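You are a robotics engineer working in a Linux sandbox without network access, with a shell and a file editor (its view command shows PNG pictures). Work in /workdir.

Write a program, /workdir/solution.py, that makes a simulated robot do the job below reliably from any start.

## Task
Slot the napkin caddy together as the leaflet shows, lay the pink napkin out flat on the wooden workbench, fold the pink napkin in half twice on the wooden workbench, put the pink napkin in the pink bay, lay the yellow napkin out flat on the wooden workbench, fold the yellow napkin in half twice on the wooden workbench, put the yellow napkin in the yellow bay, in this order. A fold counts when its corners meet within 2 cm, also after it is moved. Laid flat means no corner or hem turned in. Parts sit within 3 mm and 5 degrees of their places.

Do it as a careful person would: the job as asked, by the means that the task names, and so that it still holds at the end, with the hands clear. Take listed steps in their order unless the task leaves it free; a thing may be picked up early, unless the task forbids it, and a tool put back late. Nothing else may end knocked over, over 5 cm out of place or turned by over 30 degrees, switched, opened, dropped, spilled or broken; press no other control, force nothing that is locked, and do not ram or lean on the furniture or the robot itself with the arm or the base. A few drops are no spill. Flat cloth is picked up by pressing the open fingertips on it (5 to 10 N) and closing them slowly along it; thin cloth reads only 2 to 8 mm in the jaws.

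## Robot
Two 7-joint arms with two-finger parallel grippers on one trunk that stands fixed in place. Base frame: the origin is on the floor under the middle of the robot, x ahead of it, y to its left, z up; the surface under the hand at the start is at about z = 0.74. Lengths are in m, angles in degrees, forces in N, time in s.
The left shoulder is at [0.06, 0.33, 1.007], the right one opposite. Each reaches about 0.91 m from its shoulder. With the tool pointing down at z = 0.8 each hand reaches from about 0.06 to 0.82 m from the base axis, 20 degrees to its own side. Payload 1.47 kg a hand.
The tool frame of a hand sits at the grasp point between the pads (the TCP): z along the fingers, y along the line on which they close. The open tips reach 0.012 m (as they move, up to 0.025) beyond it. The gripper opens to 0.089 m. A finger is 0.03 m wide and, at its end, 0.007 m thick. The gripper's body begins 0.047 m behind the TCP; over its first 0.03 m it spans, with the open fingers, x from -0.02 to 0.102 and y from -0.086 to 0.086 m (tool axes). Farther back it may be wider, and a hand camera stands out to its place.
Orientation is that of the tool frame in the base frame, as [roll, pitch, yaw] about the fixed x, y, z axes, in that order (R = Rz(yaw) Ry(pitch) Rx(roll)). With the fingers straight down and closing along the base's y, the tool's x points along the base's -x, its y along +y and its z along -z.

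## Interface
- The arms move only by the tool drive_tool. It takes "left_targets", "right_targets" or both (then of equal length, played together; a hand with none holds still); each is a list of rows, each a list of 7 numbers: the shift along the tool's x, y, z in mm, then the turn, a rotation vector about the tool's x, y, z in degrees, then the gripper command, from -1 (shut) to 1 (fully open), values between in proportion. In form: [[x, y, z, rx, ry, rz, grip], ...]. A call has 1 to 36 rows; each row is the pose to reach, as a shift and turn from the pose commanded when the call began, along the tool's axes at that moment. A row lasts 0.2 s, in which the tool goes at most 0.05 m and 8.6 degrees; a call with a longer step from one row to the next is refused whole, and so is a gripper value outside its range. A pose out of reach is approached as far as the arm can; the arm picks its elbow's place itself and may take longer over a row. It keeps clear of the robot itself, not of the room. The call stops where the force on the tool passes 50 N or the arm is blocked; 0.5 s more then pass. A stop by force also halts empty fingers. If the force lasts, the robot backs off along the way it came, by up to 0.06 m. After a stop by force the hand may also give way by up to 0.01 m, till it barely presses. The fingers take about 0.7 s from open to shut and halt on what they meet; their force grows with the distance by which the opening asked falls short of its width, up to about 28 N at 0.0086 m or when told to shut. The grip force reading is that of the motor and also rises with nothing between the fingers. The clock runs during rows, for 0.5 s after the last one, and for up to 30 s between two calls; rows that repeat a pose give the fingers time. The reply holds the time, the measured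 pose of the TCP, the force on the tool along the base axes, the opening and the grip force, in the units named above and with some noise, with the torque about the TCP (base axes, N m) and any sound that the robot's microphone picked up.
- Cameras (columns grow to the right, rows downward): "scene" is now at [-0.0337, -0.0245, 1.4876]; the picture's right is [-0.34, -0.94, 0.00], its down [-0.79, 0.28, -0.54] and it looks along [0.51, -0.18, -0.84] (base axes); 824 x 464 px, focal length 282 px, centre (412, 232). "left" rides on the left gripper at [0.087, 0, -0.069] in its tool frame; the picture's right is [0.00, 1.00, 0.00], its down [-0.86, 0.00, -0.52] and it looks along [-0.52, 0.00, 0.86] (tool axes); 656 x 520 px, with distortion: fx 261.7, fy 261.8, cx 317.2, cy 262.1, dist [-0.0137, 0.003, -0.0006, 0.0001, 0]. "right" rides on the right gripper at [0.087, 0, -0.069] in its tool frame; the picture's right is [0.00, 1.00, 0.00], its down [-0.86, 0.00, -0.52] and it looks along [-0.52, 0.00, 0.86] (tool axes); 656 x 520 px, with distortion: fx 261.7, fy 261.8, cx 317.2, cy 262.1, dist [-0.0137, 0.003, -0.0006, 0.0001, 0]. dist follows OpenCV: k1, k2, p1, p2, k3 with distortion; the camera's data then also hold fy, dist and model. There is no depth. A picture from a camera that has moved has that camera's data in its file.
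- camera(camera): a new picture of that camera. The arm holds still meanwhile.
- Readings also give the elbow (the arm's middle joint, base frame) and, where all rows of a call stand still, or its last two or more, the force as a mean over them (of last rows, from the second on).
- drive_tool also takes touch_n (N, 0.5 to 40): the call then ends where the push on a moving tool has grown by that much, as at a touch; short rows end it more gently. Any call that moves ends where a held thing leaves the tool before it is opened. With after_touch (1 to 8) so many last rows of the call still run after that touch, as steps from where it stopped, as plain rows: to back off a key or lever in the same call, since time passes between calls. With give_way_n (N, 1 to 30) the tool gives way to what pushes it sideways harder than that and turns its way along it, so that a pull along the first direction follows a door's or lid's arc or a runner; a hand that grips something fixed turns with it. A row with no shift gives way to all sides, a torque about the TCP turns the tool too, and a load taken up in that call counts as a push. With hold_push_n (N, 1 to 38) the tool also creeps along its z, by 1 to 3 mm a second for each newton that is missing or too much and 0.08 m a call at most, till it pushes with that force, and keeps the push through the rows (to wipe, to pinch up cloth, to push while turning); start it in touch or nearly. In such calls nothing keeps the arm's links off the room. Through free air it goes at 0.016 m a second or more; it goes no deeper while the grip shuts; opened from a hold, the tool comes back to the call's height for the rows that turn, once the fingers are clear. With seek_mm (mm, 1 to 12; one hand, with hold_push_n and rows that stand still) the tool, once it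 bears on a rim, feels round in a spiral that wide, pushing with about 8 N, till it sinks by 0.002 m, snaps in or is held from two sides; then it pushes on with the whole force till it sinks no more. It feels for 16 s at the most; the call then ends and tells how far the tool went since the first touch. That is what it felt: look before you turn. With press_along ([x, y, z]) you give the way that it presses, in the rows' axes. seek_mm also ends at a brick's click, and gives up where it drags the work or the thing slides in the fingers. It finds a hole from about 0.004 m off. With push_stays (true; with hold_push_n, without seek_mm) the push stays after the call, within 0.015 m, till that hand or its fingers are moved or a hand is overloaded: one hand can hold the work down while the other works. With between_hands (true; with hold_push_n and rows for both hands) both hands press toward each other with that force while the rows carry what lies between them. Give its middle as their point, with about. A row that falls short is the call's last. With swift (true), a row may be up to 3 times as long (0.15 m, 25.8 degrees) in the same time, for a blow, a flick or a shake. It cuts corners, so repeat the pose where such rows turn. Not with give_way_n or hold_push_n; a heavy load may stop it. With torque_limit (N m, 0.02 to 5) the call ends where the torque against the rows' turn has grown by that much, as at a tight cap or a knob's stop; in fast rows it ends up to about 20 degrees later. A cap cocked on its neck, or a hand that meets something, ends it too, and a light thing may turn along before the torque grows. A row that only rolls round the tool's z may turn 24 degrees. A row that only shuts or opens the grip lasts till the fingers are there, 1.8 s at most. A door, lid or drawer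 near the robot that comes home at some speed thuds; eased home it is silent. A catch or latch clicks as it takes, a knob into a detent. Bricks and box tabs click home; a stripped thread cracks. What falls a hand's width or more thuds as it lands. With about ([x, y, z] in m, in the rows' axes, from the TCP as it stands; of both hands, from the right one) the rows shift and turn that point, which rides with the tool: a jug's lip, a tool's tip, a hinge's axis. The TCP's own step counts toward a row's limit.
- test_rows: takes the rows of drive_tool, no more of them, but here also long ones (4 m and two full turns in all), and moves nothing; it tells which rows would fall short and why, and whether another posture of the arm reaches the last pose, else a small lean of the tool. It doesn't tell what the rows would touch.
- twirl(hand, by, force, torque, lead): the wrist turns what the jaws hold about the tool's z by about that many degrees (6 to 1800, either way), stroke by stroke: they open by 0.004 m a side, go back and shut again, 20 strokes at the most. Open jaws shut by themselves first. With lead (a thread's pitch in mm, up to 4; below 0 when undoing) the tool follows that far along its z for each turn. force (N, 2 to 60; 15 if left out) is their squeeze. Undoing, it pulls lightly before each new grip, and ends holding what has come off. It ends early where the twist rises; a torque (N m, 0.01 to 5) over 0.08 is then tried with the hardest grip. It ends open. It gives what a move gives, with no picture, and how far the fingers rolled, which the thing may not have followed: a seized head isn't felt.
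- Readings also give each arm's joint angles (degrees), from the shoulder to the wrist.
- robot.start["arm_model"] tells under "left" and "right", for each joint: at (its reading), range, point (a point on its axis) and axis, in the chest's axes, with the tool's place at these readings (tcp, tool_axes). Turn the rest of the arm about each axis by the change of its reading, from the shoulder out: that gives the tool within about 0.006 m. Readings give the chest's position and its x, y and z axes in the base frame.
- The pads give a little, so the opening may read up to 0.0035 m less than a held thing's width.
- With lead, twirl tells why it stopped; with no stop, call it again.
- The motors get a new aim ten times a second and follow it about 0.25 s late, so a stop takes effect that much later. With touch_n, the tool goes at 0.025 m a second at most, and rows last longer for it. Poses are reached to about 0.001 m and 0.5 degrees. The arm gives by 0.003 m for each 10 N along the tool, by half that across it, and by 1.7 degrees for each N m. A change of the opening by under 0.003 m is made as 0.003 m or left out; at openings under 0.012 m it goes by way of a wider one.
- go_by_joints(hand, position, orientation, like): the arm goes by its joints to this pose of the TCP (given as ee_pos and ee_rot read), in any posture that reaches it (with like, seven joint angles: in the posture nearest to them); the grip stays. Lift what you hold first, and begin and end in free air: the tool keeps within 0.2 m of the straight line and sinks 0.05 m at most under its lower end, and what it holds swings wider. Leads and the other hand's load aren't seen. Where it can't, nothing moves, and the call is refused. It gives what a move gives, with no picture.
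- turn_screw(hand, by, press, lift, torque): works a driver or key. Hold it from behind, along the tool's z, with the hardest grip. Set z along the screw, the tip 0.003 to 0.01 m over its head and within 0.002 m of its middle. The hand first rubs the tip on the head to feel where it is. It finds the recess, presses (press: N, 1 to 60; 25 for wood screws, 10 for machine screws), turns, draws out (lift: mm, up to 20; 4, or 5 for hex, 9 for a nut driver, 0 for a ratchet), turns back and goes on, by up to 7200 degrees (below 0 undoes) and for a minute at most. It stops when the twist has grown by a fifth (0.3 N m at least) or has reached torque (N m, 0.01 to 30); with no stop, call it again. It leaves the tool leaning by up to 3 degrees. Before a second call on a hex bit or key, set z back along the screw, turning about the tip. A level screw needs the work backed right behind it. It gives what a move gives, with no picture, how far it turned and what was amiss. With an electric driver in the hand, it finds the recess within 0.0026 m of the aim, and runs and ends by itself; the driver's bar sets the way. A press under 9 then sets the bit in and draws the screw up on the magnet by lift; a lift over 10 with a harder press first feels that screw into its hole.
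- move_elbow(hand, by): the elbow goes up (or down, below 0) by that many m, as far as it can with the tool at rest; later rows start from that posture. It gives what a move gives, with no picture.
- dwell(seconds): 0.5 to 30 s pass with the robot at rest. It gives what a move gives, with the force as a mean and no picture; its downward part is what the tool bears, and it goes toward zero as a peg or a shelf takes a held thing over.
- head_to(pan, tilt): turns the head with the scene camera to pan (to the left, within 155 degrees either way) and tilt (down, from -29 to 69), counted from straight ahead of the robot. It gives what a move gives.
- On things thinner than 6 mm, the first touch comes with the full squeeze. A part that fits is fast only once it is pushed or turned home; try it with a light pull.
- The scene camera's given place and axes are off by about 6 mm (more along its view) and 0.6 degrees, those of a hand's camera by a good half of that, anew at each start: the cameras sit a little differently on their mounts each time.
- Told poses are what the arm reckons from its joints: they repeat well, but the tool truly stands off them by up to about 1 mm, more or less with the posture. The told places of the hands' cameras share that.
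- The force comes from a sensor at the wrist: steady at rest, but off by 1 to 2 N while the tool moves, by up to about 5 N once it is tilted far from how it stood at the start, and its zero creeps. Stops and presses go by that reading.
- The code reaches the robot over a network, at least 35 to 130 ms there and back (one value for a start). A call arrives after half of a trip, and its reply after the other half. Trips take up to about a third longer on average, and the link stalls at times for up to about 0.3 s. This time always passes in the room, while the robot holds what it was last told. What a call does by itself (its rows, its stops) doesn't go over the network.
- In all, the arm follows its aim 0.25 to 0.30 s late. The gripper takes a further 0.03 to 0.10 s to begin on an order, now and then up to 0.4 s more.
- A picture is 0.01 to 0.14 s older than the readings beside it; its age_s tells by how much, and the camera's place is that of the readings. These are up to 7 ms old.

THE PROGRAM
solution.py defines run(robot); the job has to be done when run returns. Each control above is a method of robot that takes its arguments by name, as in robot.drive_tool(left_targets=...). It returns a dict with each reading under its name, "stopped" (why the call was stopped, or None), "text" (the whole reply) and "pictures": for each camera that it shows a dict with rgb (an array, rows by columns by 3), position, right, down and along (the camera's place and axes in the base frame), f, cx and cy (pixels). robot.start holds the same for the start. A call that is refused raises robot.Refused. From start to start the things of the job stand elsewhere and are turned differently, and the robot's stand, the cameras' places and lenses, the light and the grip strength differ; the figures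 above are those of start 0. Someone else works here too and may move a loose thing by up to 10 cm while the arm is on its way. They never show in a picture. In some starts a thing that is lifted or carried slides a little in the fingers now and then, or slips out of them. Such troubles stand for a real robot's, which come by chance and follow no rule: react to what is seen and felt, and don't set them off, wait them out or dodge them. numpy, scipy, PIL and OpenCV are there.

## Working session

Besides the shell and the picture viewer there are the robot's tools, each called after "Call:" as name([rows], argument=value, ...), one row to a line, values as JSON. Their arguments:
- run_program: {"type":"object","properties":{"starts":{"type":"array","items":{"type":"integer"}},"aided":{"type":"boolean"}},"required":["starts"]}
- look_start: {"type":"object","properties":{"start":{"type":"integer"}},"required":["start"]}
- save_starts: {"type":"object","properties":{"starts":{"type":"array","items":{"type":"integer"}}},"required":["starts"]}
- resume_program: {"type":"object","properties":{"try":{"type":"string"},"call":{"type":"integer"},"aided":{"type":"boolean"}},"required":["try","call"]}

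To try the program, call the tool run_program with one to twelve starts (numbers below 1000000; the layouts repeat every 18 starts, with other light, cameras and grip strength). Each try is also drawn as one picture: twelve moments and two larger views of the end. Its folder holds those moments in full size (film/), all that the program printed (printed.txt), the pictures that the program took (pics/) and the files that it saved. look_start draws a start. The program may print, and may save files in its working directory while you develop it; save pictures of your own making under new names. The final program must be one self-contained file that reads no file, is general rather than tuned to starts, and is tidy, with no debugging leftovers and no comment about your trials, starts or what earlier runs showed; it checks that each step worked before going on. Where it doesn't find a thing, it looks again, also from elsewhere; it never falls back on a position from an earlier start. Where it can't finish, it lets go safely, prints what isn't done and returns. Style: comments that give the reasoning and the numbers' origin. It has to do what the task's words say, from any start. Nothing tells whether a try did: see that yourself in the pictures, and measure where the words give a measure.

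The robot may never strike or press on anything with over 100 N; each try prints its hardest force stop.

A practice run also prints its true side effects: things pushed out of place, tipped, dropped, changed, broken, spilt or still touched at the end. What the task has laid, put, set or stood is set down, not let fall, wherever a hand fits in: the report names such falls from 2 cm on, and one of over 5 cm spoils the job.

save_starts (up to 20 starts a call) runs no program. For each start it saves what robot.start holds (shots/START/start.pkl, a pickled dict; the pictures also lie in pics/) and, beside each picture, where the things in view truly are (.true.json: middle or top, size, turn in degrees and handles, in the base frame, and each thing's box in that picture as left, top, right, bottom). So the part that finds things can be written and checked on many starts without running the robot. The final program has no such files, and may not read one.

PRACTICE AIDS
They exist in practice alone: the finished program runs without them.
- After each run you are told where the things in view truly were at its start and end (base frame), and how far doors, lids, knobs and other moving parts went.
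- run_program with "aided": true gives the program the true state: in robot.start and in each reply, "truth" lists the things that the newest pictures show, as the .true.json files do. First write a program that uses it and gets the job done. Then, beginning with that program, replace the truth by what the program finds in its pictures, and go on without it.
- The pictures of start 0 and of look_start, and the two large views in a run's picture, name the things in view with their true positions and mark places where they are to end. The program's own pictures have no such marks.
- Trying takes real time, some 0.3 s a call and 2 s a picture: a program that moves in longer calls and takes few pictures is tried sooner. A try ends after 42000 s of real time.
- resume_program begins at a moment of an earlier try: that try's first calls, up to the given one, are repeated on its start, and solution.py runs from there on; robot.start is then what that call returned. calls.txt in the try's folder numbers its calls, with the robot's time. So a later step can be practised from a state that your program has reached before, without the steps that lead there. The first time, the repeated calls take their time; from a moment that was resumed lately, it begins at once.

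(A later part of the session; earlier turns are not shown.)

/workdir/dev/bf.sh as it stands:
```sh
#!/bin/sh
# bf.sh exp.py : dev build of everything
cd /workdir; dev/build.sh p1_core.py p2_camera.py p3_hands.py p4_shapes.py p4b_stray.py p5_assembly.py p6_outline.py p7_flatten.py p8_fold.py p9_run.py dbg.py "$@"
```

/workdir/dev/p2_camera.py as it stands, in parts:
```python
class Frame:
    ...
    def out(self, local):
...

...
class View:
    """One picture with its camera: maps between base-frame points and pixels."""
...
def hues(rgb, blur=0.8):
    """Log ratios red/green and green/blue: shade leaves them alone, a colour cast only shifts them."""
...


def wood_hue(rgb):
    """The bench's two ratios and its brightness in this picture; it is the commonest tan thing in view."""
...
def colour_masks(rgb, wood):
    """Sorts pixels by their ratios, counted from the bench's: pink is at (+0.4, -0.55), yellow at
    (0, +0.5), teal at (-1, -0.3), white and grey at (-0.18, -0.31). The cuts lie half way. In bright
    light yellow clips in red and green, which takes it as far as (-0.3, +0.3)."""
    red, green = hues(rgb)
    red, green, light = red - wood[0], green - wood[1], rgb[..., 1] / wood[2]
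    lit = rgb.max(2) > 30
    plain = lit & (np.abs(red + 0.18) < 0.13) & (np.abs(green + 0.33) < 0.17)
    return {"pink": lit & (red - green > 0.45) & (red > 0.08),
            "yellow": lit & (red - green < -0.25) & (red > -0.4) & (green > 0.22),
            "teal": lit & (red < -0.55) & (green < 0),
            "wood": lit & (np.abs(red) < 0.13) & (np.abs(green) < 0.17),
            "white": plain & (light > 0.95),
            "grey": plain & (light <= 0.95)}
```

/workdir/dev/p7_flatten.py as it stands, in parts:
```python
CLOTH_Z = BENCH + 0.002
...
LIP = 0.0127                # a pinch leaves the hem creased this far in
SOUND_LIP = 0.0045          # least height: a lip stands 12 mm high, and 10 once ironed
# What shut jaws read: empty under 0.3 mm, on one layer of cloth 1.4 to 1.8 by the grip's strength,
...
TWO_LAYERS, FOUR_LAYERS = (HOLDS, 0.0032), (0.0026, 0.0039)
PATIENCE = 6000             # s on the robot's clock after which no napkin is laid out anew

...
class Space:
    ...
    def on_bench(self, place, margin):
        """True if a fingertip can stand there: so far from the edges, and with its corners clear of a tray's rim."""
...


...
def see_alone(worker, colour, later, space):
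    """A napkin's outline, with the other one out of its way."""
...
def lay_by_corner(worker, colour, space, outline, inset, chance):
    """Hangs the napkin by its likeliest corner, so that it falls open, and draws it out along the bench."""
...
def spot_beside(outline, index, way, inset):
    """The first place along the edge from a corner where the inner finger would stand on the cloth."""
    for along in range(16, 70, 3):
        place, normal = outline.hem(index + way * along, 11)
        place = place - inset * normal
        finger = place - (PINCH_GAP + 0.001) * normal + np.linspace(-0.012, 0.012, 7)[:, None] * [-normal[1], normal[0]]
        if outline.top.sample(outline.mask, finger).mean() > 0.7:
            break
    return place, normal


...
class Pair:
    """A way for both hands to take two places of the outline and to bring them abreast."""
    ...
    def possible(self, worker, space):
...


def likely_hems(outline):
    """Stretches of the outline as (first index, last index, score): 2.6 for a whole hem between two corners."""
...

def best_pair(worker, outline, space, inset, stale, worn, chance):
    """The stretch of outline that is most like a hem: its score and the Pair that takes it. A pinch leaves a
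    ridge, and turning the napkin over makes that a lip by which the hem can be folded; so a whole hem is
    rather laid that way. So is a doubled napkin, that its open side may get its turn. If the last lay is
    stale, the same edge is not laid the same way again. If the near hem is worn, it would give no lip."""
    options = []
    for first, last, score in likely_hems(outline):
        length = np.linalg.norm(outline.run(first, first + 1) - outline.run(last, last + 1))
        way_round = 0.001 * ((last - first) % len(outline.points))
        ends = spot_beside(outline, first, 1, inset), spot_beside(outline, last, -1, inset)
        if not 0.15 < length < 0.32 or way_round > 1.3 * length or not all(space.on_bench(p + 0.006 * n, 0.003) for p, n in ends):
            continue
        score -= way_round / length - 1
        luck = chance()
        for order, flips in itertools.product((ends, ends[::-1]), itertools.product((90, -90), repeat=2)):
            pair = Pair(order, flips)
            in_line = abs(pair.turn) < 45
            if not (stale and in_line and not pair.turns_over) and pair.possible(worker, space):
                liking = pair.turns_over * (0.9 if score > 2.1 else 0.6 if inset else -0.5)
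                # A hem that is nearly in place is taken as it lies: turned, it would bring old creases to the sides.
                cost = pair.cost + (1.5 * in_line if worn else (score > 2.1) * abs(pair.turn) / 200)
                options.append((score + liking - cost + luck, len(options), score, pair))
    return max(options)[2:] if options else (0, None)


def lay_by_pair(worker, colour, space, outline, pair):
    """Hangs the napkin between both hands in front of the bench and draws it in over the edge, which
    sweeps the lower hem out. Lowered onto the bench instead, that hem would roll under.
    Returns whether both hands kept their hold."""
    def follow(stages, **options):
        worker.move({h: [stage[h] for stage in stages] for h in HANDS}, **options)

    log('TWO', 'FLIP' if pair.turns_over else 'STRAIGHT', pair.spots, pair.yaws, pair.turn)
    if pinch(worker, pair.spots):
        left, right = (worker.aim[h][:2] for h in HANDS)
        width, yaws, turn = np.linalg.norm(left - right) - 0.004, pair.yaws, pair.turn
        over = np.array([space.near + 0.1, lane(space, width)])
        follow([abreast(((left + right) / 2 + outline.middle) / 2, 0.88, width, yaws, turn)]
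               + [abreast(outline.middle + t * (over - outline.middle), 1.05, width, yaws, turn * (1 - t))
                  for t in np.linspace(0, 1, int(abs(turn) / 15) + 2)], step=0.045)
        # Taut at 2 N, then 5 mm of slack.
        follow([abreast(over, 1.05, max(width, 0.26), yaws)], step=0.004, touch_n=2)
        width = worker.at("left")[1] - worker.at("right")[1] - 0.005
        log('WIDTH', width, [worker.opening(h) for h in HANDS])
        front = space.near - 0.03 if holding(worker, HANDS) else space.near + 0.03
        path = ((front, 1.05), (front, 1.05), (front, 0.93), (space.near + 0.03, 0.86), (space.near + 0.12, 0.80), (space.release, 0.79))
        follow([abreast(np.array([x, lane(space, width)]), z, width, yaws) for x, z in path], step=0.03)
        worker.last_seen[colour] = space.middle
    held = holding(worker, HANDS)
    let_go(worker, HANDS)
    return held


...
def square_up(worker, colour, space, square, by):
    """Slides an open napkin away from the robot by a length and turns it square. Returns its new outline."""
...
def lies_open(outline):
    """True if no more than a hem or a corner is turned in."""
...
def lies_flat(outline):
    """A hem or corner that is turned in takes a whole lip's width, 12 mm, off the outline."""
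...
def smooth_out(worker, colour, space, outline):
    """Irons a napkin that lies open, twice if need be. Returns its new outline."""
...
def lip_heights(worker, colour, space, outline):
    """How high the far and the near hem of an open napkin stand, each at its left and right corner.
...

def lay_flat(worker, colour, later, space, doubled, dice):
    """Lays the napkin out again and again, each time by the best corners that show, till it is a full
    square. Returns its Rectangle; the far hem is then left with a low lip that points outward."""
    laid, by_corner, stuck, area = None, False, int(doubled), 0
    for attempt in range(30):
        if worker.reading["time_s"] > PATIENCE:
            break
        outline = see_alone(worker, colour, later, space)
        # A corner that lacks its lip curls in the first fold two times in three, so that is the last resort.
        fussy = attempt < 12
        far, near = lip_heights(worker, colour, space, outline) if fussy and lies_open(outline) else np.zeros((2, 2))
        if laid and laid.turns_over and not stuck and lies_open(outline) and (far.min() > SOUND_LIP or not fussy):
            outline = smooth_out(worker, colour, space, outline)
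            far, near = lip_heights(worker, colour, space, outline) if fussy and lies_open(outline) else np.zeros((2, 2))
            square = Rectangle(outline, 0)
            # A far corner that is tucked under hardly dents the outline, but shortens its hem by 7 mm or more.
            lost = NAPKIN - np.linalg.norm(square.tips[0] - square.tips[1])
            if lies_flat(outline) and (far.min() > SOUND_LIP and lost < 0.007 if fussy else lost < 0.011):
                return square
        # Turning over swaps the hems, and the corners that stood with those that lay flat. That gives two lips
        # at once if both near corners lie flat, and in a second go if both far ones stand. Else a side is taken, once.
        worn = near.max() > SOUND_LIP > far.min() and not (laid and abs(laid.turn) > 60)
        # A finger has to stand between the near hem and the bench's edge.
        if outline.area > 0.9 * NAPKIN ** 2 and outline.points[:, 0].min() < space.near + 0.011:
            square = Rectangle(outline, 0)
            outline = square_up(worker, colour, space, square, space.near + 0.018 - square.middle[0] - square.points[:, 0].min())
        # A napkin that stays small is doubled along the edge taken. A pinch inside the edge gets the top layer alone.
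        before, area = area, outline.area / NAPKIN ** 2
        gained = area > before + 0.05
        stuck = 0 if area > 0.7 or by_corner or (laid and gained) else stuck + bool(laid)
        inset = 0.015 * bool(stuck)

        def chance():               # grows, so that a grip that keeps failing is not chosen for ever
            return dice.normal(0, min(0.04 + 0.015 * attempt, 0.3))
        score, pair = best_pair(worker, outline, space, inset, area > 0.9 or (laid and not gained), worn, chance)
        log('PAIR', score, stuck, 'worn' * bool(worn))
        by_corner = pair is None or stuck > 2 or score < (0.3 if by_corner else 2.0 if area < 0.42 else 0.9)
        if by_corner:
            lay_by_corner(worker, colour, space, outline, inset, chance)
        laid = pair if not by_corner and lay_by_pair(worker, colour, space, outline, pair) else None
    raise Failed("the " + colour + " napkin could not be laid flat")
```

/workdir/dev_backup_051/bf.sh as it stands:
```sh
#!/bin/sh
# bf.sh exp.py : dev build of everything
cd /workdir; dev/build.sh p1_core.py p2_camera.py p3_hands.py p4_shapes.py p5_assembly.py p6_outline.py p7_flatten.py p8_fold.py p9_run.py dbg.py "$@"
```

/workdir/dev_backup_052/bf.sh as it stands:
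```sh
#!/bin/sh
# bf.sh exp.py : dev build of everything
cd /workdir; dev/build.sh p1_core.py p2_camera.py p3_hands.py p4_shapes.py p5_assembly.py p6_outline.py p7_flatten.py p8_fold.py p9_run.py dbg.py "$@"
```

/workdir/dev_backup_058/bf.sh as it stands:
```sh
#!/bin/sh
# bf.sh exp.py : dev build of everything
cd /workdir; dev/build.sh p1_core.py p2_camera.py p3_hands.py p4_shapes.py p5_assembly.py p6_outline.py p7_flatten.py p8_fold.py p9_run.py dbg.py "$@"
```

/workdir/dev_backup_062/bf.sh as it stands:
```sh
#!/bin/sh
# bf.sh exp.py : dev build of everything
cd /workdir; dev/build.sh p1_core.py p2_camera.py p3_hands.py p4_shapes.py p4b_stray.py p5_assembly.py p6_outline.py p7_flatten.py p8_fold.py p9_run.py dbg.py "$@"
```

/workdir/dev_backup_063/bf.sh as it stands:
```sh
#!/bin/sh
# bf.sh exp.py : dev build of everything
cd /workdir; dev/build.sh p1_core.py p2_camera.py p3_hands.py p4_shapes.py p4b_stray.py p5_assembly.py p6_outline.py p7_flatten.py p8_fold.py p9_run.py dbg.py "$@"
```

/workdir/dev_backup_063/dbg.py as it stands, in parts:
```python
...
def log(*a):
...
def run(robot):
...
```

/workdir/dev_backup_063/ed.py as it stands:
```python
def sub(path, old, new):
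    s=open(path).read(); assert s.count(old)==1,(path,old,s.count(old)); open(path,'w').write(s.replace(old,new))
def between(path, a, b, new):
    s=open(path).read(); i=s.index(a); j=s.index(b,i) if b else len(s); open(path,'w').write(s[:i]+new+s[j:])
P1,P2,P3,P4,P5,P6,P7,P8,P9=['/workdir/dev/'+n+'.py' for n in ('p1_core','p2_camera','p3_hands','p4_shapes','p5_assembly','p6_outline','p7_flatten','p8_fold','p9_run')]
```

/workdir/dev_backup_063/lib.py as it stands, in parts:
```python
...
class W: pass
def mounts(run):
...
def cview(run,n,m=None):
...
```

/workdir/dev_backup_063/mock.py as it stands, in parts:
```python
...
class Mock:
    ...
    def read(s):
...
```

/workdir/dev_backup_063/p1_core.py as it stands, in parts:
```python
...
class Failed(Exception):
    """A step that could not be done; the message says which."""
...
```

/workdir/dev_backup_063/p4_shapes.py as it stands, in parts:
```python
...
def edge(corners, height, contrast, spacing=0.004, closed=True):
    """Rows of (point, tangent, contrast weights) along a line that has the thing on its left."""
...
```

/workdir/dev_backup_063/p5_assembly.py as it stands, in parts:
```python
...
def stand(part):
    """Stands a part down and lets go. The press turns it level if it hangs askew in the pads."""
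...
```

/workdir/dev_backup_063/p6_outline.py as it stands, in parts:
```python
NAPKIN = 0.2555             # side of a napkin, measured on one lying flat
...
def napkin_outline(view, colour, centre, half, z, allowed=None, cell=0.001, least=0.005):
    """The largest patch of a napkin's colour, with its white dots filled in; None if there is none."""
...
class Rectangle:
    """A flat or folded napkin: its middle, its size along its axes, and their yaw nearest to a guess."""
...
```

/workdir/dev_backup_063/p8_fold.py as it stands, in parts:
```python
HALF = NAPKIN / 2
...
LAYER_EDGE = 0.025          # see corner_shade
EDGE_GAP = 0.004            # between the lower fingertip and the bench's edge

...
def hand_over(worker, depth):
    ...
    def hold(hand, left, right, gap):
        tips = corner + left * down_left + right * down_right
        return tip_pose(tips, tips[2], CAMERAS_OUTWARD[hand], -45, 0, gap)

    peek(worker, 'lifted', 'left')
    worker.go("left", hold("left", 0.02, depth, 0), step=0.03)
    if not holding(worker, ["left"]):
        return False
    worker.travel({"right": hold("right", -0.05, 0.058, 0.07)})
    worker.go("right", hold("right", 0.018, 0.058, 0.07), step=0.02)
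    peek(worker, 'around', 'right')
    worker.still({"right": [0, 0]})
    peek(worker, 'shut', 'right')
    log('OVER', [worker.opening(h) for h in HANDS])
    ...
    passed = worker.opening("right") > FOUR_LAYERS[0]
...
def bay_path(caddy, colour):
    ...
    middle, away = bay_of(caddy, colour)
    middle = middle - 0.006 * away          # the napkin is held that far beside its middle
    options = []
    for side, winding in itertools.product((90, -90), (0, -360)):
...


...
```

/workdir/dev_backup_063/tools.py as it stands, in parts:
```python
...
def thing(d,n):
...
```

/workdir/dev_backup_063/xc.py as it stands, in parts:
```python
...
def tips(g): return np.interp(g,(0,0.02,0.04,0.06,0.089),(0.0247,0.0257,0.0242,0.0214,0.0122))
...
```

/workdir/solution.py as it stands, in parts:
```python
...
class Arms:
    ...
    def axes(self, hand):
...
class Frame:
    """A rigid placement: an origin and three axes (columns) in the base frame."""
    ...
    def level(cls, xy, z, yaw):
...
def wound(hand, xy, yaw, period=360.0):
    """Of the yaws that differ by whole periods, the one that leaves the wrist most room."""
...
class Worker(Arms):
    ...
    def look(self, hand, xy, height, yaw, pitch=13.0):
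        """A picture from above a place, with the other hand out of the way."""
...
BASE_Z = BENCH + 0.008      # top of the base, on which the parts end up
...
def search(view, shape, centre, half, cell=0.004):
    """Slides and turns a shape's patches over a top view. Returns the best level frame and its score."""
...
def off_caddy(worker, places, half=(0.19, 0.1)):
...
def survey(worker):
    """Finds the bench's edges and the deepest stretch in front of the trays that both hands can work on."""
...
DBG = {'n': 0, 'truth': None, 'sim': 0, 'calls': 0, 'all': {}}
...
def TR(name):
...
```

```bash
cd /workdir; cp -r dev dev_backup_064pre 2>/dev/null; cat > /tmp/e1.py <<'EOF'
exec(open('/workdir/dev/ed.py').read())
sub(P7,"SOUND_LIP = 0.0045          # least height: a lip stands 12 mm high, and 10 once ironed","SOUND_LIP = 0.0035          # least height at a corner: an ironed lip stands up to 10 mm high")
sub(P7,"""    \"\"\"The first place along the edge from a corner where the inner finger would stand on the cloth.\"\"\"
    for along in range(16, 70, 3):""","""    \"\"\"The first place along the edge from a corner where the inner finger would stand on the cloth.
    At 12 mm the fingers just cover the corner, so that their crease runs right to it.\"\"\"
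    for along in range(12, 70, 3):""")
between(P7,"def best_pair(","def lay_by_pair(",'''def best_pair(worker, outline, space, inset, stale, worn, chance):
    """The stretch of outline that is most like a hem: its score and the Pair that takes it. A pinch leaves a
    ridge, and turning the napkin over makes that a lip by which the hem can be folded; so a whole hem is
    rather laid that way, and a spread napkin always. So is a doubled one, that its open side may get its turn.
    If the last lay is stale, the same edge is not laid the same way again. If the near hem is worn, a side is taken."""
    spread = outline.area > SPREAD * NAPKIN ** 2
    options = []
    for first, last, score in likely_hems(outline):
        length = np.linalg.norm(outline.run(first, first + 1) - outline.run(last, last + 1))
        way_round = 0.001 * ((last - first) % len(outline.points))
        ends = spot_beside(outline, first, 1, inset), spot_beside(outline, last, -1, inset)
        if not 0.15 < length < 0.32 or way_round > 1.3 * length or not all(space.on_bench(p + 0.006 * n, 0.003) for p, n in ends):
            continue
        score -= way_round / length - 1
        luck = chance()
        for order, flips in itertools.product((ends, ends[::-1]), itertools.product((90, -90), repeat=2)):
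            pair = Pair(order, flips)
            in_line = abs(pair.turn) < 45
            if not (stale and in_line and not pair.turns_over) and pair.possible(worker, space):
                liking = pair.turns_over * (3 if spread else 0.9 if score > 2.1 else 0.6 if inset else -0.5)
                # A hem that is nearly in place is taken as it lies: turned, it would bring old creases to the sides.
                cost = pair.cost + (1.5 * in_line if worn else abs(pair.turn) * (0.01 if spread else 0.005 * (score > 2.1)))
                options.append((score + liking - cost + luck, len(options), score, pair))
    return max(options)[2:] if options else (0, None)


''')
sub(P7,"PATIENCE = 6000 ","SPREAD = 0.85               # share of its area from which a napkin shows all four hems\nPATIENCE = 6000 ")
between(P7,"def lay_flat(",None,'''def lay_flat(worker, colour, later, space, doubled, dice):
    """Lays the napkin out again and again, each time by the best corners that show, till it is a full
    square. Returns its Rectangle; the far hem is then left with a low lip that points outward."""
    laid, by_corner, stuck, area, turned_over, attempt = None, False, int(doubled), 0, 0, 0
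    while worker.reading["time_s"] < PATIENCE:
        attempt += 1
        outline = see_alone(worker, colour, later, space)
        far = near = np.zeros(2)
        if laid and laid.turns_over and not stuck and lies_open(outline):
            outline = smooth_out(worker, colour, space, outline)
            if lies_open(outline):
                far, near = lip_heights(worker, colour, space, outline)
            square = Rectangle(outline, 0)
            # A far corner that is tucked under hardly dents the outline, but shortens its hem by 7 mm or more.
            # One that lacks its lip curls in the first fold two times in three, so that is the last resort.
            lost = NAPKIN - np.linalg.norm(square.tips[0] - square.tips[1])
            if lies_flat(outline) and (far.min() > SOUND_LIP and lost < 0.007 if attempt < 14 else lost < 0.011):
                return square
        # A finger has to stand between the near hem and the bench's edge.
        if outline.area > 0.9 * NAPKIN ** 2 and outline.points[:, 0].min() < space.near + 0.011:
            square = Rectangle(outline, 0)
            outline = square_up(worker, colour, space, square, space.near + 0.018 - square.middle[0] - square.points[:, 0].min())
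        before, area = area, outline.area / NAPKIN ** 2
        gained = area > before + 0.05
        # Turning over swaps the hems, and the corners that stood with those that lay flat. That gives two lips
        # at once if both near corners lie flat, and in a second go if both far ones stand. Else a side is taken.
        turned_over = turned_over + 1 if laid and laid.turns_over and abs(laid.turn) < 60 and area > SPREAD else 0
        worn = turned_over > 2 or (turned_over > 0 and near.max() > SOUND_LIP > far.min())
        # A napkin that stays small is doubled along the edge taken. A pinch inside the edge gets the top layer alone.
        stuck = 0 if area > 0.7 or by_corner or (laid and gained) else stuck + bool(laid)
        inset = 0.015 * bool(stuck)

        def chance():               # grows, so that a grip that keeps failing is not chosen for ever
            return dice.normal(0, min(0.025 + 0.015 * attempt, 0.3))
        score, pair = best_pair(worker, outline, space, inset, laid and not gained, worn, chance)
        log('PAIR', score, stuck, 'worn' * bool(worn))
        by_corner = pair is None or stuck > 2 or score < (0.2 if by_corner or area > 0.8 else 2.0 if area < 0.42 else 0.9)
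        if by_corner:
            lay_by_corner(worker, colour, space, outline, inset, chance)
        laid = pair if not by_corner and lay_by_pair(worker, colour, space, outline, pair) else None
    raise Failed("the " + colour + " napkin could not be laid flat")
''')
sub(P7,"(0.2 if by_corner or area > 0.8 else","(0.3 if by_corner or area > 0.8 else")
sub(P2,'''"pink": lit & (red - green > 0.45) & (red > 0.08),''','''"pink": lit & (red - green > 0.45) & (red > 0.08) | (rgb[..., 0] > 250) & (rgb[..., 1] < 230) & (green < -0.48),''')
sub(P2,"""In bright
    light yellow clips in red and green, which takes it as far as (-0.3, +0.3).\"\"\"""","""In bright
    light yellow clips in red and green, which takes it as far as (-0.3, +0.3), and pink clips in red.\"\"\"""")
EOF
python3 /tmp/e1.py; cat > dev/o9.py <<'EOF'
exec(open('/workdir/dev/lib.py').read())
rng=np.random.default_rng(0); F=sorted(glob.glob('runs/063*/v*.png')); bad=[]
for f in rng.choice(F,250,replace=False):
  for gain in (1,1.2):
    im=np.clip(cv2.imread(f)[:,:,::-1]*gain,0,255).astype(np.uint8); w=wood_hue(im); r,g=hues(im); r=r-w[0]; g=g-w[1]
    im0=cv2.imread(f)[:,:,::-1]; w0=wood_hue(im0); r0,g0=hues(im0); r0=r0-w0[0]; g0=g0-w0[1]
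    old=ndimage.binary_dilation(ndimage.binary_closing((r0-g0>0.45)&(r0>0.08),iterations=3),iterations=2)
    new=ndimage.binary_opening(colour_masks(im,w)['pink']&~old)
    if new.sum()>30: bad.append((f[5:],gain,int(new.sum())))
print(bad)
for r,col,ns in (('063_start173','pink',(44,59)),('063_start175','pink',(44,54)),('063_start176','pink',(42,47))):
  r='runs/'+r; m=mounts(r)
  for n in ns:
    d=cview(r,n,m); T=thing(d,col+' napkin'); out=[]
    if T is None: continue
    for gain in (1,1.1,1.2,1.3):
        p=dict(d['pic']); p['rgb']=np.clip(p['rgb']*gain,0,255).astype(np.uint8); v=View(p,d['name'],m[d['name']])
        o=napkin_outline(v,col,np.array(T['centre'][:2]),0.2,CLOTH_Z); R=o and Rectangle(o,0)
        out.append(o and (float(round(o.area/NAPKIN**2,3)),round(R.dent*1000),round(R.bulge*1000)))
    print(r[-3:],col,n,out)
EOF
python3 dev/o9.py; cat dev/mock.py
```

```text
[('063_start173/v115.png', 1, 61), ('063_start175/v127.png', 1.2, 36)]
173 pink 44 [(0.969, 14, 2), (0.962, 13, 2), (0.954, 13, 3), (0.947, 13, 4)]
173 pink 59 [(0.994, 4, 3), (0.987, 5, 4), (0.979, 5, 3), (0.971, 8, 5)]
175 pink 44 [(0.817, 17, 6), (0.817, 16, 6), (0.814, 16, 6), (0.81, 16, 7)]
175 pink 54 [(0.415, 68, 62), (0.415, 68, 61), (0.415, 83, 15), (0.414, 82, 13)]
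176 pink 42 [(0.964, 4, 2), (0.964, 4, 2), (0.964, 4, 2), (0.963, 4, 2)]
176 pink 47 [(0.991, 6, 4), (0.991, 6, 4), (0.988, 5, 4), (0.984, 5, 4)]
exec(open('/workdir/dev/lib.py').read())
if os.path.exists('/workdir/dev/p9_run.py'): exec(open('/workdir/dev/p9_run.py').read())
LOGS=[]; log=lambda *a:LOGS.append(a)
class Refused(Exception): pass
class Mock:
    Refused=Refused
    def __init__(s):
        s.q={'left':pose((0.3,0.4),1.0,180,0,0,0.089),'right':pose((0.3,-0.4),1.0,-180,0,0,0.089)}; s.tag=''; s.start=s.read(); s.worst={}
    def read(s):
        r={'stopped':None}
        for h,q in s.q.items():
            w=q[3]-wrist_middle(h,q)
            r.update({h+'_ee_pos':q[:3].tolist(),h+'_ee_rot':Rotation.from_matrix(tool_axes(q)).as_euler('xyz',degrees=True).tolist(),h+'_opening':max(q[6],0.0016 if s.tag=='f1' else 0.003),h+'_contact_force':[0,0,0],h+'_joint angles':[0]*6+[w if h=='left' else -w]})
        return r
    def note(s,h,q):
        for k,v in (('reach',reach_left(h,q)),('room',room_left(h,q)),('wrist',168-abs(q[3]-wrist_middle(h,q)))):
            if v<s.worst.get((s.tag,h,k),(0,))[0]: s.worst[s.tag,h,k]=(round(v,3),q.round(3))
    def drive_tool(s,**k):
        for h in HANDS:
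            rows=k.get(h+'_targets')
            if rows is None: continue
            assert 1<=len(rows)<=36
            q0=s.q[h].copy(); A=tool_axes(q0); P,Rp=q0[:3],A; q=q0
            for r in rows:
                p=q0[:3]+A@np.array(r[:3])/1000; R=A@Rotation.from_rotvec(r[3:6],degrees=True).as_matrix()
                assert np.linalg.norm(p-P)<=0.0501 and np.degrees(Rotation.from_matrix(Rp.T@R).magnitude())<=8.6,(r,s.tag)
                P,Rp=p,R; y,pi,ro=Rotation.from_matrix(R@FINGERS_DOWN).as_euler('ZYX',degrees=True)
                q=pose(p,p[2],q[3]+wrap(y-q[3]),pi,-ro,(r[6]+1)/2*FULL_GAP); s.note(h,q)
            s.q[h]=q
        return s.read()
    def go_by_joints(s,hand,position,orientation,like):
        y,pi,ro=Rotation.from_matrix(Rotation.from_euler('xyz',orientation,degrees=True).as_matrix()@FINGERS_DOWN).as_euler('ZYX',degrees=True)
        near=wrist_middle(hand,position)+(like[6] if hand=='left' else -like[6])
        s.q[hand]=pose(position,position[2],near+wrap(y-near),pi,-ro,s.q[hand][6]); s.note(hand,s.q[hand]); return s.read()
    def dwell(s,seconds): return s.read()
class Rc:
    def __init__(s,m,size,yaw=0): s.middle=np.array(m,float); s.size=np.array(size,float); s.yaw=yaw; s.ahead=direction(yaw); s.left=direction(yaw+90); s.top=None; s.tips=np.array([[1,1],[1,-1],[-1,1],[-1,-1]])*s.size/2
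    def fits(s,*a): return True
    def end_spans(s,a): return np.array([0.127]*2)
if __name__=='x':
  import json
  RealRect=Rectangle
  for n in range(18):
    T=json.load(open(glob.glob(f'shots/{n}/**/*scene*.true.json',recursive=True)[0])); T=T if isinstance(T,list) else T.get('things',T); c=[t for t in T if t['name']=='napkin caddy'][0]
    r=Mock(); w=Worker(r); w.view=lambda cam:type("V",(),{"frame":w.tool("left")}); napkin_in=lambda *a:None; cyaw=[v for k,v in c.items() if 'turn' in k or 'yaw' in k][0]+90; w.caddy=Frame.level(c['centre'][:2],BASE_Z,cyaw)
    sp=Space(X0[n],X0[n]+0.3,w.caddy.xy[1]+0.37,LEFT[n],cKDTree([[9,9]])); size=[[HALF,NAPKIN]]
    def see_napkin(worker,colour,space,height=0.4):
        xy=worker.last_seen[colour]; worker.look('left',xy,height,wound('left',xy,180)); return Rc(xy,size[0])
    napkin_in_bay=lambda w,c,h:Rc(bay_of(w.caddy,c)[0],[HALF]*2); Rectangle=lambda o,y:o; bench_edge=lambda *a:None; base_in=lambda *a:None; corner_shade=lambda *a:0; crimp=lambda c:30
    for col in ('pink','yellow'):
        w.last_seen[col]=sp.middle; sq=Rc(sp.middle,[NAPKIN]*2); size[0]=[HALF,NAPKIN]
        r.tag='iron'; n0=len(LOGS); [iron(w,st+o*(HALF*1.41 if abs(o[0]*o[1])>0.1 else HALF),o) for st,o in strokes(sq,False)]; ok=[l[1][0] for l in LOGS[n0:] if l[0]=='IRON']
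        r.tag='f1'; w.last_seen[col]=sp.middle-[0.064,0]; st=first_fold(w,col,sp,sq,True)
        r.tag='f2'; sq=second_fold(w,col,sp,st,True); size[0]=[HALF,HALF]; sq.size=np.array([HALF,HALF])
        r.tag='bay'+col; put_in_bay(w,col,sp,sq,True); r.tag="lip"; lip_heights(w,col,sp,Rc(sp.middle,[NAPKIN]*2))
    print(n,round(cyaw),''.join(ok),[l[1].round(2) for l in LOGS if l[0]=='NOIRON'],{k:v[0] for k,v in r.worst.items()}); LOGS.clear()
```

```bash
cd /workdir; cat > /tmp/e2.py <<'EOF'
exec(open('/workdir/dev/ed.py').read())
sub(P8,"EDGE_GAP = 0.004 ","HELD_AT = 0.058             # from its corners, while the right hand carries a folded napkin\nEDGE_GAP = 0.004 ")
sub(P8,'hold("right", -0.05, 0.058, 0.07)','hold("right", -0.05, HELD_AT, 0.07)')
sub(P8,'hold("right", 0.018, 0.058, 0.07)','hold("right", 0.018, HELD_AT, 0.07)')
sub(P8,"    middle = middle - 0.006 * away          # the napkin is held that far beside its middle\n","    middle = middle - (HALF / 2 - HELD_AT) * away\n")
EOF
python3 /tmp/e2.py
cat > dev/exp64.py <<'EOF'
DBG['limit']=2600
_lip=lip_heights
def lip_heights(worker,colour,space,outline):
    c=np.array(TR(colour+' napkin')['own_corners']); n=DBG['n']
    far=np.argsort(-c[:,0]); o=sorted(far[:2],key=lambda i:-c[i,1])+sorted(far[2:],key=lambda i:-c[i,1])
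    true=c[o,2].reshape(2,2)-0.741
    m=_lip(worker,colour,space,outline)
    log('LIPS',colour,n,(1000*true).round().astype(int).ravel().tolist(),(1000*m).round().astype(int).ravel().tolist())
    return m
_cs=corner_shade
def corner_shade(outline,folded,toward):
    v=_cs(outline,folded,toward); worker=DBG['worker']
    if folded.size.max()<0.17 and DBG.get('stereo') is not outline:
        DBG['stereo']=outline; axes=np.array([folded.ahead,folded.left]); sg=np.sign(axes@toward)
        place=folded.middle+(folded.size/2-0.008)*sg@axes
        bay=not off_caddy(worker,folded.middle); hand='right' if bay else 'left'
        log('STEREO','bay' if bay else 'bench',DBG['n'],place,toward)
        for k in (-0.03,0.03):
            xy=place+k*folded.left
            worker.look(hand,xy,0.24,wound(hand,folded.middle,worker.caddy.yaw+90,180) if bay else wound(hand,xy,180))
    return v
_ho=hand_over
def hand_over(worker,depth):
    global HELD_AT
    DBG['ho']=DBG.get('ho',DBG['salt'])+1
    HELD_AT=0.058 if DBG.get('bad48') or DBG['ho']%3==0 else 0.048
    log('NOTE held at',HELD_AT); ok=_ho(worker,depth)
    if not ok and HELD_AT<0.05: DBG['bad48']=True
    return ok
_sn=stow_napkin
def stow_napkin(worker,colour,later):
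    DBG['worker']=worker
    return _sn(worker,colour,later)
EOF
dev/bf.sh exp64.py; python3 -c "import ast;ast.parse(open('solution.py').read())"
cat > dev/o10.py <<'EOF'
exec(open('/workdir/dev/lib.py').read())
find_caddy=lambda w:None
for r in sorted(glob.glob('/workdir/runs/063*')):
    m=mounts(r); pic=0
    for l in open(r+'/log.txt'):
        if ' pic v' in l: pic=int(re.search(r'v(\d+)',l)[1])
        if ' CAL ' in l: x=re.search(r'CAL \[([^\]]*)\] (\S+)',l); cad=Frame.level([float(v) for v in x[1].split()],BASE_Z,float(x[2]))
        if ' SPACE ' in l:
            d=cview(r,pic,m); T=thing(d,'napkin caddy'); w=W(); w.caddy=Frame.level(T['centre'][:2],BASE_Z,cad.yaw) if T else cad; w.look=lambda *a:d['view']; s=survey(w)
            print(r[-3:],'old',[round(float(v),3) for v in re.findall(r"'(?:near|end|y)': (?:np.float64\()?([-\d.]+)",l)],'new',[round(float(v),3) for v in (s.near,s.end,s.y)])
EOF
python3 dev/o10.py; python3 -c "__name__='x'; exec(open('dev/mock.py').read())"; sed -i 's/^HELD_AT = 0.058/HELD_AT = 0.048/' dev/p8_fold.py;  python3 -c "__name__='x'; exec(open('dev/mock.py').read())" | cut -c1-200;  sed -i 's/^HELD_AT = 0.048/HELD_AT = 0.058/' dev/p8_fold.py
```

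```text
168 old [0.251, 0.546, 0.07] new [0.251, 0.546, 0.07]
168 old [0.249, 0.546, 0.07] new [0.249, 0.546, 0.07]
169 old [0.247, 0.568, 0.12] new [0.247, 0.568, 0.12]
170 old [0.195, 0.478, 0.131] new [0.195, 0.478, 0.133]
170 old [0.196, 0.478, 0.131] new [0.195, 0.478, 0.133]
171 old [0.198, 0.522, 0.131] new [0.199, 0.522, 0.131]
171 old [0.197, 0.522, 0.131] new [0.197, 0.522, 0.131]
172 old [0.199, 0.502, 0.12] new [0.199, 0.5, 0.13]
173 old [0.197, 0.536, 0.072] new [0.197, 0.536, 0.074]
173 old [0.197, 0.536, 0.073] new [0.197, 0.536, 0.074]
174 old [0.199, 0.508, -0.055] new [0.199, 0.508, -0.056]
174 old [0.199, 0.51, -0.067] new [0.199, 0.51, -0.059]
175 old [0.249, 0.546, 0.171] new [0.249, 0.546, 0.17]
175 old [0.249, 0.546, 0.17] new [0.249, 0.546, 0.17]
176 old [0.299, 0.61, 0.12] new [0.299, 0.606, 0.119]
176 old [0.299, 0.608, 0.12] new [0.299, 0.606, 0.119]
177 old [0.249, 0.558, 0.209] new [0.249, 0.599, 0.22]
177 old [0.248, 0.556, 0.209] new [0.247, 0.597, 0.22]
178 old [0.197, 0.49, 0.119] new [0.197, 0.49, 0.12]
178 old [0.197, 0.49, 0.119] new [0.197, 0.492, 0.12]
179 old [0.2, 0.514, 0.121] new [0.199, 0.514, 0.12]
179 old [0.199, 0.514, 0.121] new [0.199, 0.514, 0.12]
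0 0 llllllll [] {('baypink', 'right', 'wrist'): np.float64(-28.603)}
1 0 llllllll [] {('baypink', 'right', 'wrist'): np.float64(-12.836), ('lip', 'right', 'wrist'): np.float64(-12.836)}
2 0 llllllll [] {}
3 0 llllllll [] {}
4 -2 llllllll [] {('baypink', 'right', 'wrist'): np.float64(-5.292), ('lip', 'right', 'wrist'): np.float64(-5.292)}
5 0 llllllll [] {('baypink', 'right', 'wrist'): np.float64(-12.836), ('lip', 'right', 'wrist'): np.float64(-12.836)}
6 0 llllllll [] {('baypink', 'right', 'wrist'): np.float64(-12.836), ('lip', 'right', 'wrist'): np.float64(-12.836)}
7 0 llllllll [] {('baypink', 'right', 'wrist'): np.float64(-4.339), ('lip', 'right', 'wrist'): np.float64(-4.339)}
8 -5 llllllll [] {}
9 2 llllllll [] {('baypink', 'right', 'wrist'): np.float64(-6.581), ('lip', 'right', 'wrist'): np.float64(-6.581)}
10 0 llllllll [] {('baypink', 'right', 'wrist'): np.float64(-3.018), ('lip', 'right', 'wrist'): np.float64(-3.018)}
11 183 llllllll [] {('bayyellow', 'right', 'wrist'): np.float64(-16.062), ('lip', 'right', 'wrist'): np.float64(-16.062)}
12 -12 llllllll [] {('baypink', 'right', 'wrist'): np.float64(-20.597), ('lip', 'right', 'wrist'): np.float64(-20.597)}
13 0 llllllll [] {}
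14 0 llllllll [] {('baypink', 'right', 'wrist'): np.float64(-5.324), ('lip', 'right', 'wrist'): np.float64(-5.324)}
15 0 llllllll [] {('baypink', 'right', 'wrist'): np.float64(-12.836), ('lip', 'right', 'wrist'): np.float64(-12.836)}
16 0 llllllll [] {('baypink', 'right', 'wrist'): np.float64(-3.018), ('lip', 'right', 'wrist'): np.float64(-3.018)}
17 0 llllllll [] {('baypink', 'right', 'wrist'): np.float64(-3.018), ('lip', 'right', 'wrist'): np.float64(-3.018)}
0 0 llllllll [] {('baypink', 'right', 'wrist'): np.float64(-28.148)}
1 0 llllllll [] {('baypink', 'right', 'wrist'): np.float64(-12.811), ('lip', 'right', 'wrist'): np.float64(-12.811)}
2 0 llllllll [] {}
3 0 llllllll [] {}
4 -2 llllllll [] {('baypink', 'right', 'wrist'): np.float64(-5.456), ('lip', 'right', 'wrist'): np.float64(-5.456)}
5 0 llllllll [] {('baypink', 'right', 'wrist'): np.float64(-12.811), ('lip', 'right', 'wrist'): np.float64(-12.811)}
6 0 llllllll [] {('baypink', 'right', 'wrist'): np.float64(-12.811), ('lip', 'right', 'wrist'): np.float64(-12.811)}
7 0 llllllll [] {('baypink', 'right', 'wrist'): np.float64(-4.559), ('lip', 'right', 'wrist'): np.float64(-4.559)}
8 -5 llllllll [] {}
9 2 llllllll [] {('baypink', 'right', 'wrist'): np.float64(-6.707), ('lip', 'right', 'wrist'): np.float64(-6.707)}
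10 0 llllllll [] {('baypink', 'right', 'wrist'): np.float64(-3.317), ('lip', 'right', 'wrist'): np.float64(-3.317)}
11 183 llllllll [] {('bayyellow', 'right', 'wrist'): np.float64(-15.914), ('lip', 'right', 'wrist'): np.float64(-15.914)}
12 -12 llllllll [] {('baypink', 'right', 'wrist'): np.float64(-20.34), ('lip', 'right', 'wrist'): np.float64(-20.34)}
13 0 llllllll [] {}
14 0 llllllll [] {('baypink', 'right', 'wrist'): np.float64(-5.491), ('lip', 'right', 'wrist'): np.float64(-5.491)}
15 0 llllllll [] {('baypink', 'right', 'wrist'): np.float64(-12.811), ('lip', 'right', 'wrist'): np.float64(-12.811)}
16 0 llllllll [] {('baypink', 'right', 'wrist'): np.float64(-3.317), ('lip', 'right', 'wrist'): np.float64(-3.317)}
17 0 llllllll [] {('baypink', 'right', 'wrist'): np.float64(-3.317), ('lip', 'right', 'wrist'): np.float64(-3.317)}
```

```bash
cd /workdir; dev/bf.sh exp64.py; grep -n "^HELD_AT" solution.py; cp -r dev dev_backup_064; rm -rf dev_backup_064pre
```

```text
1823:HELD_AT = 0.058             # from its corners, while the right hand carries a folded napkin
```

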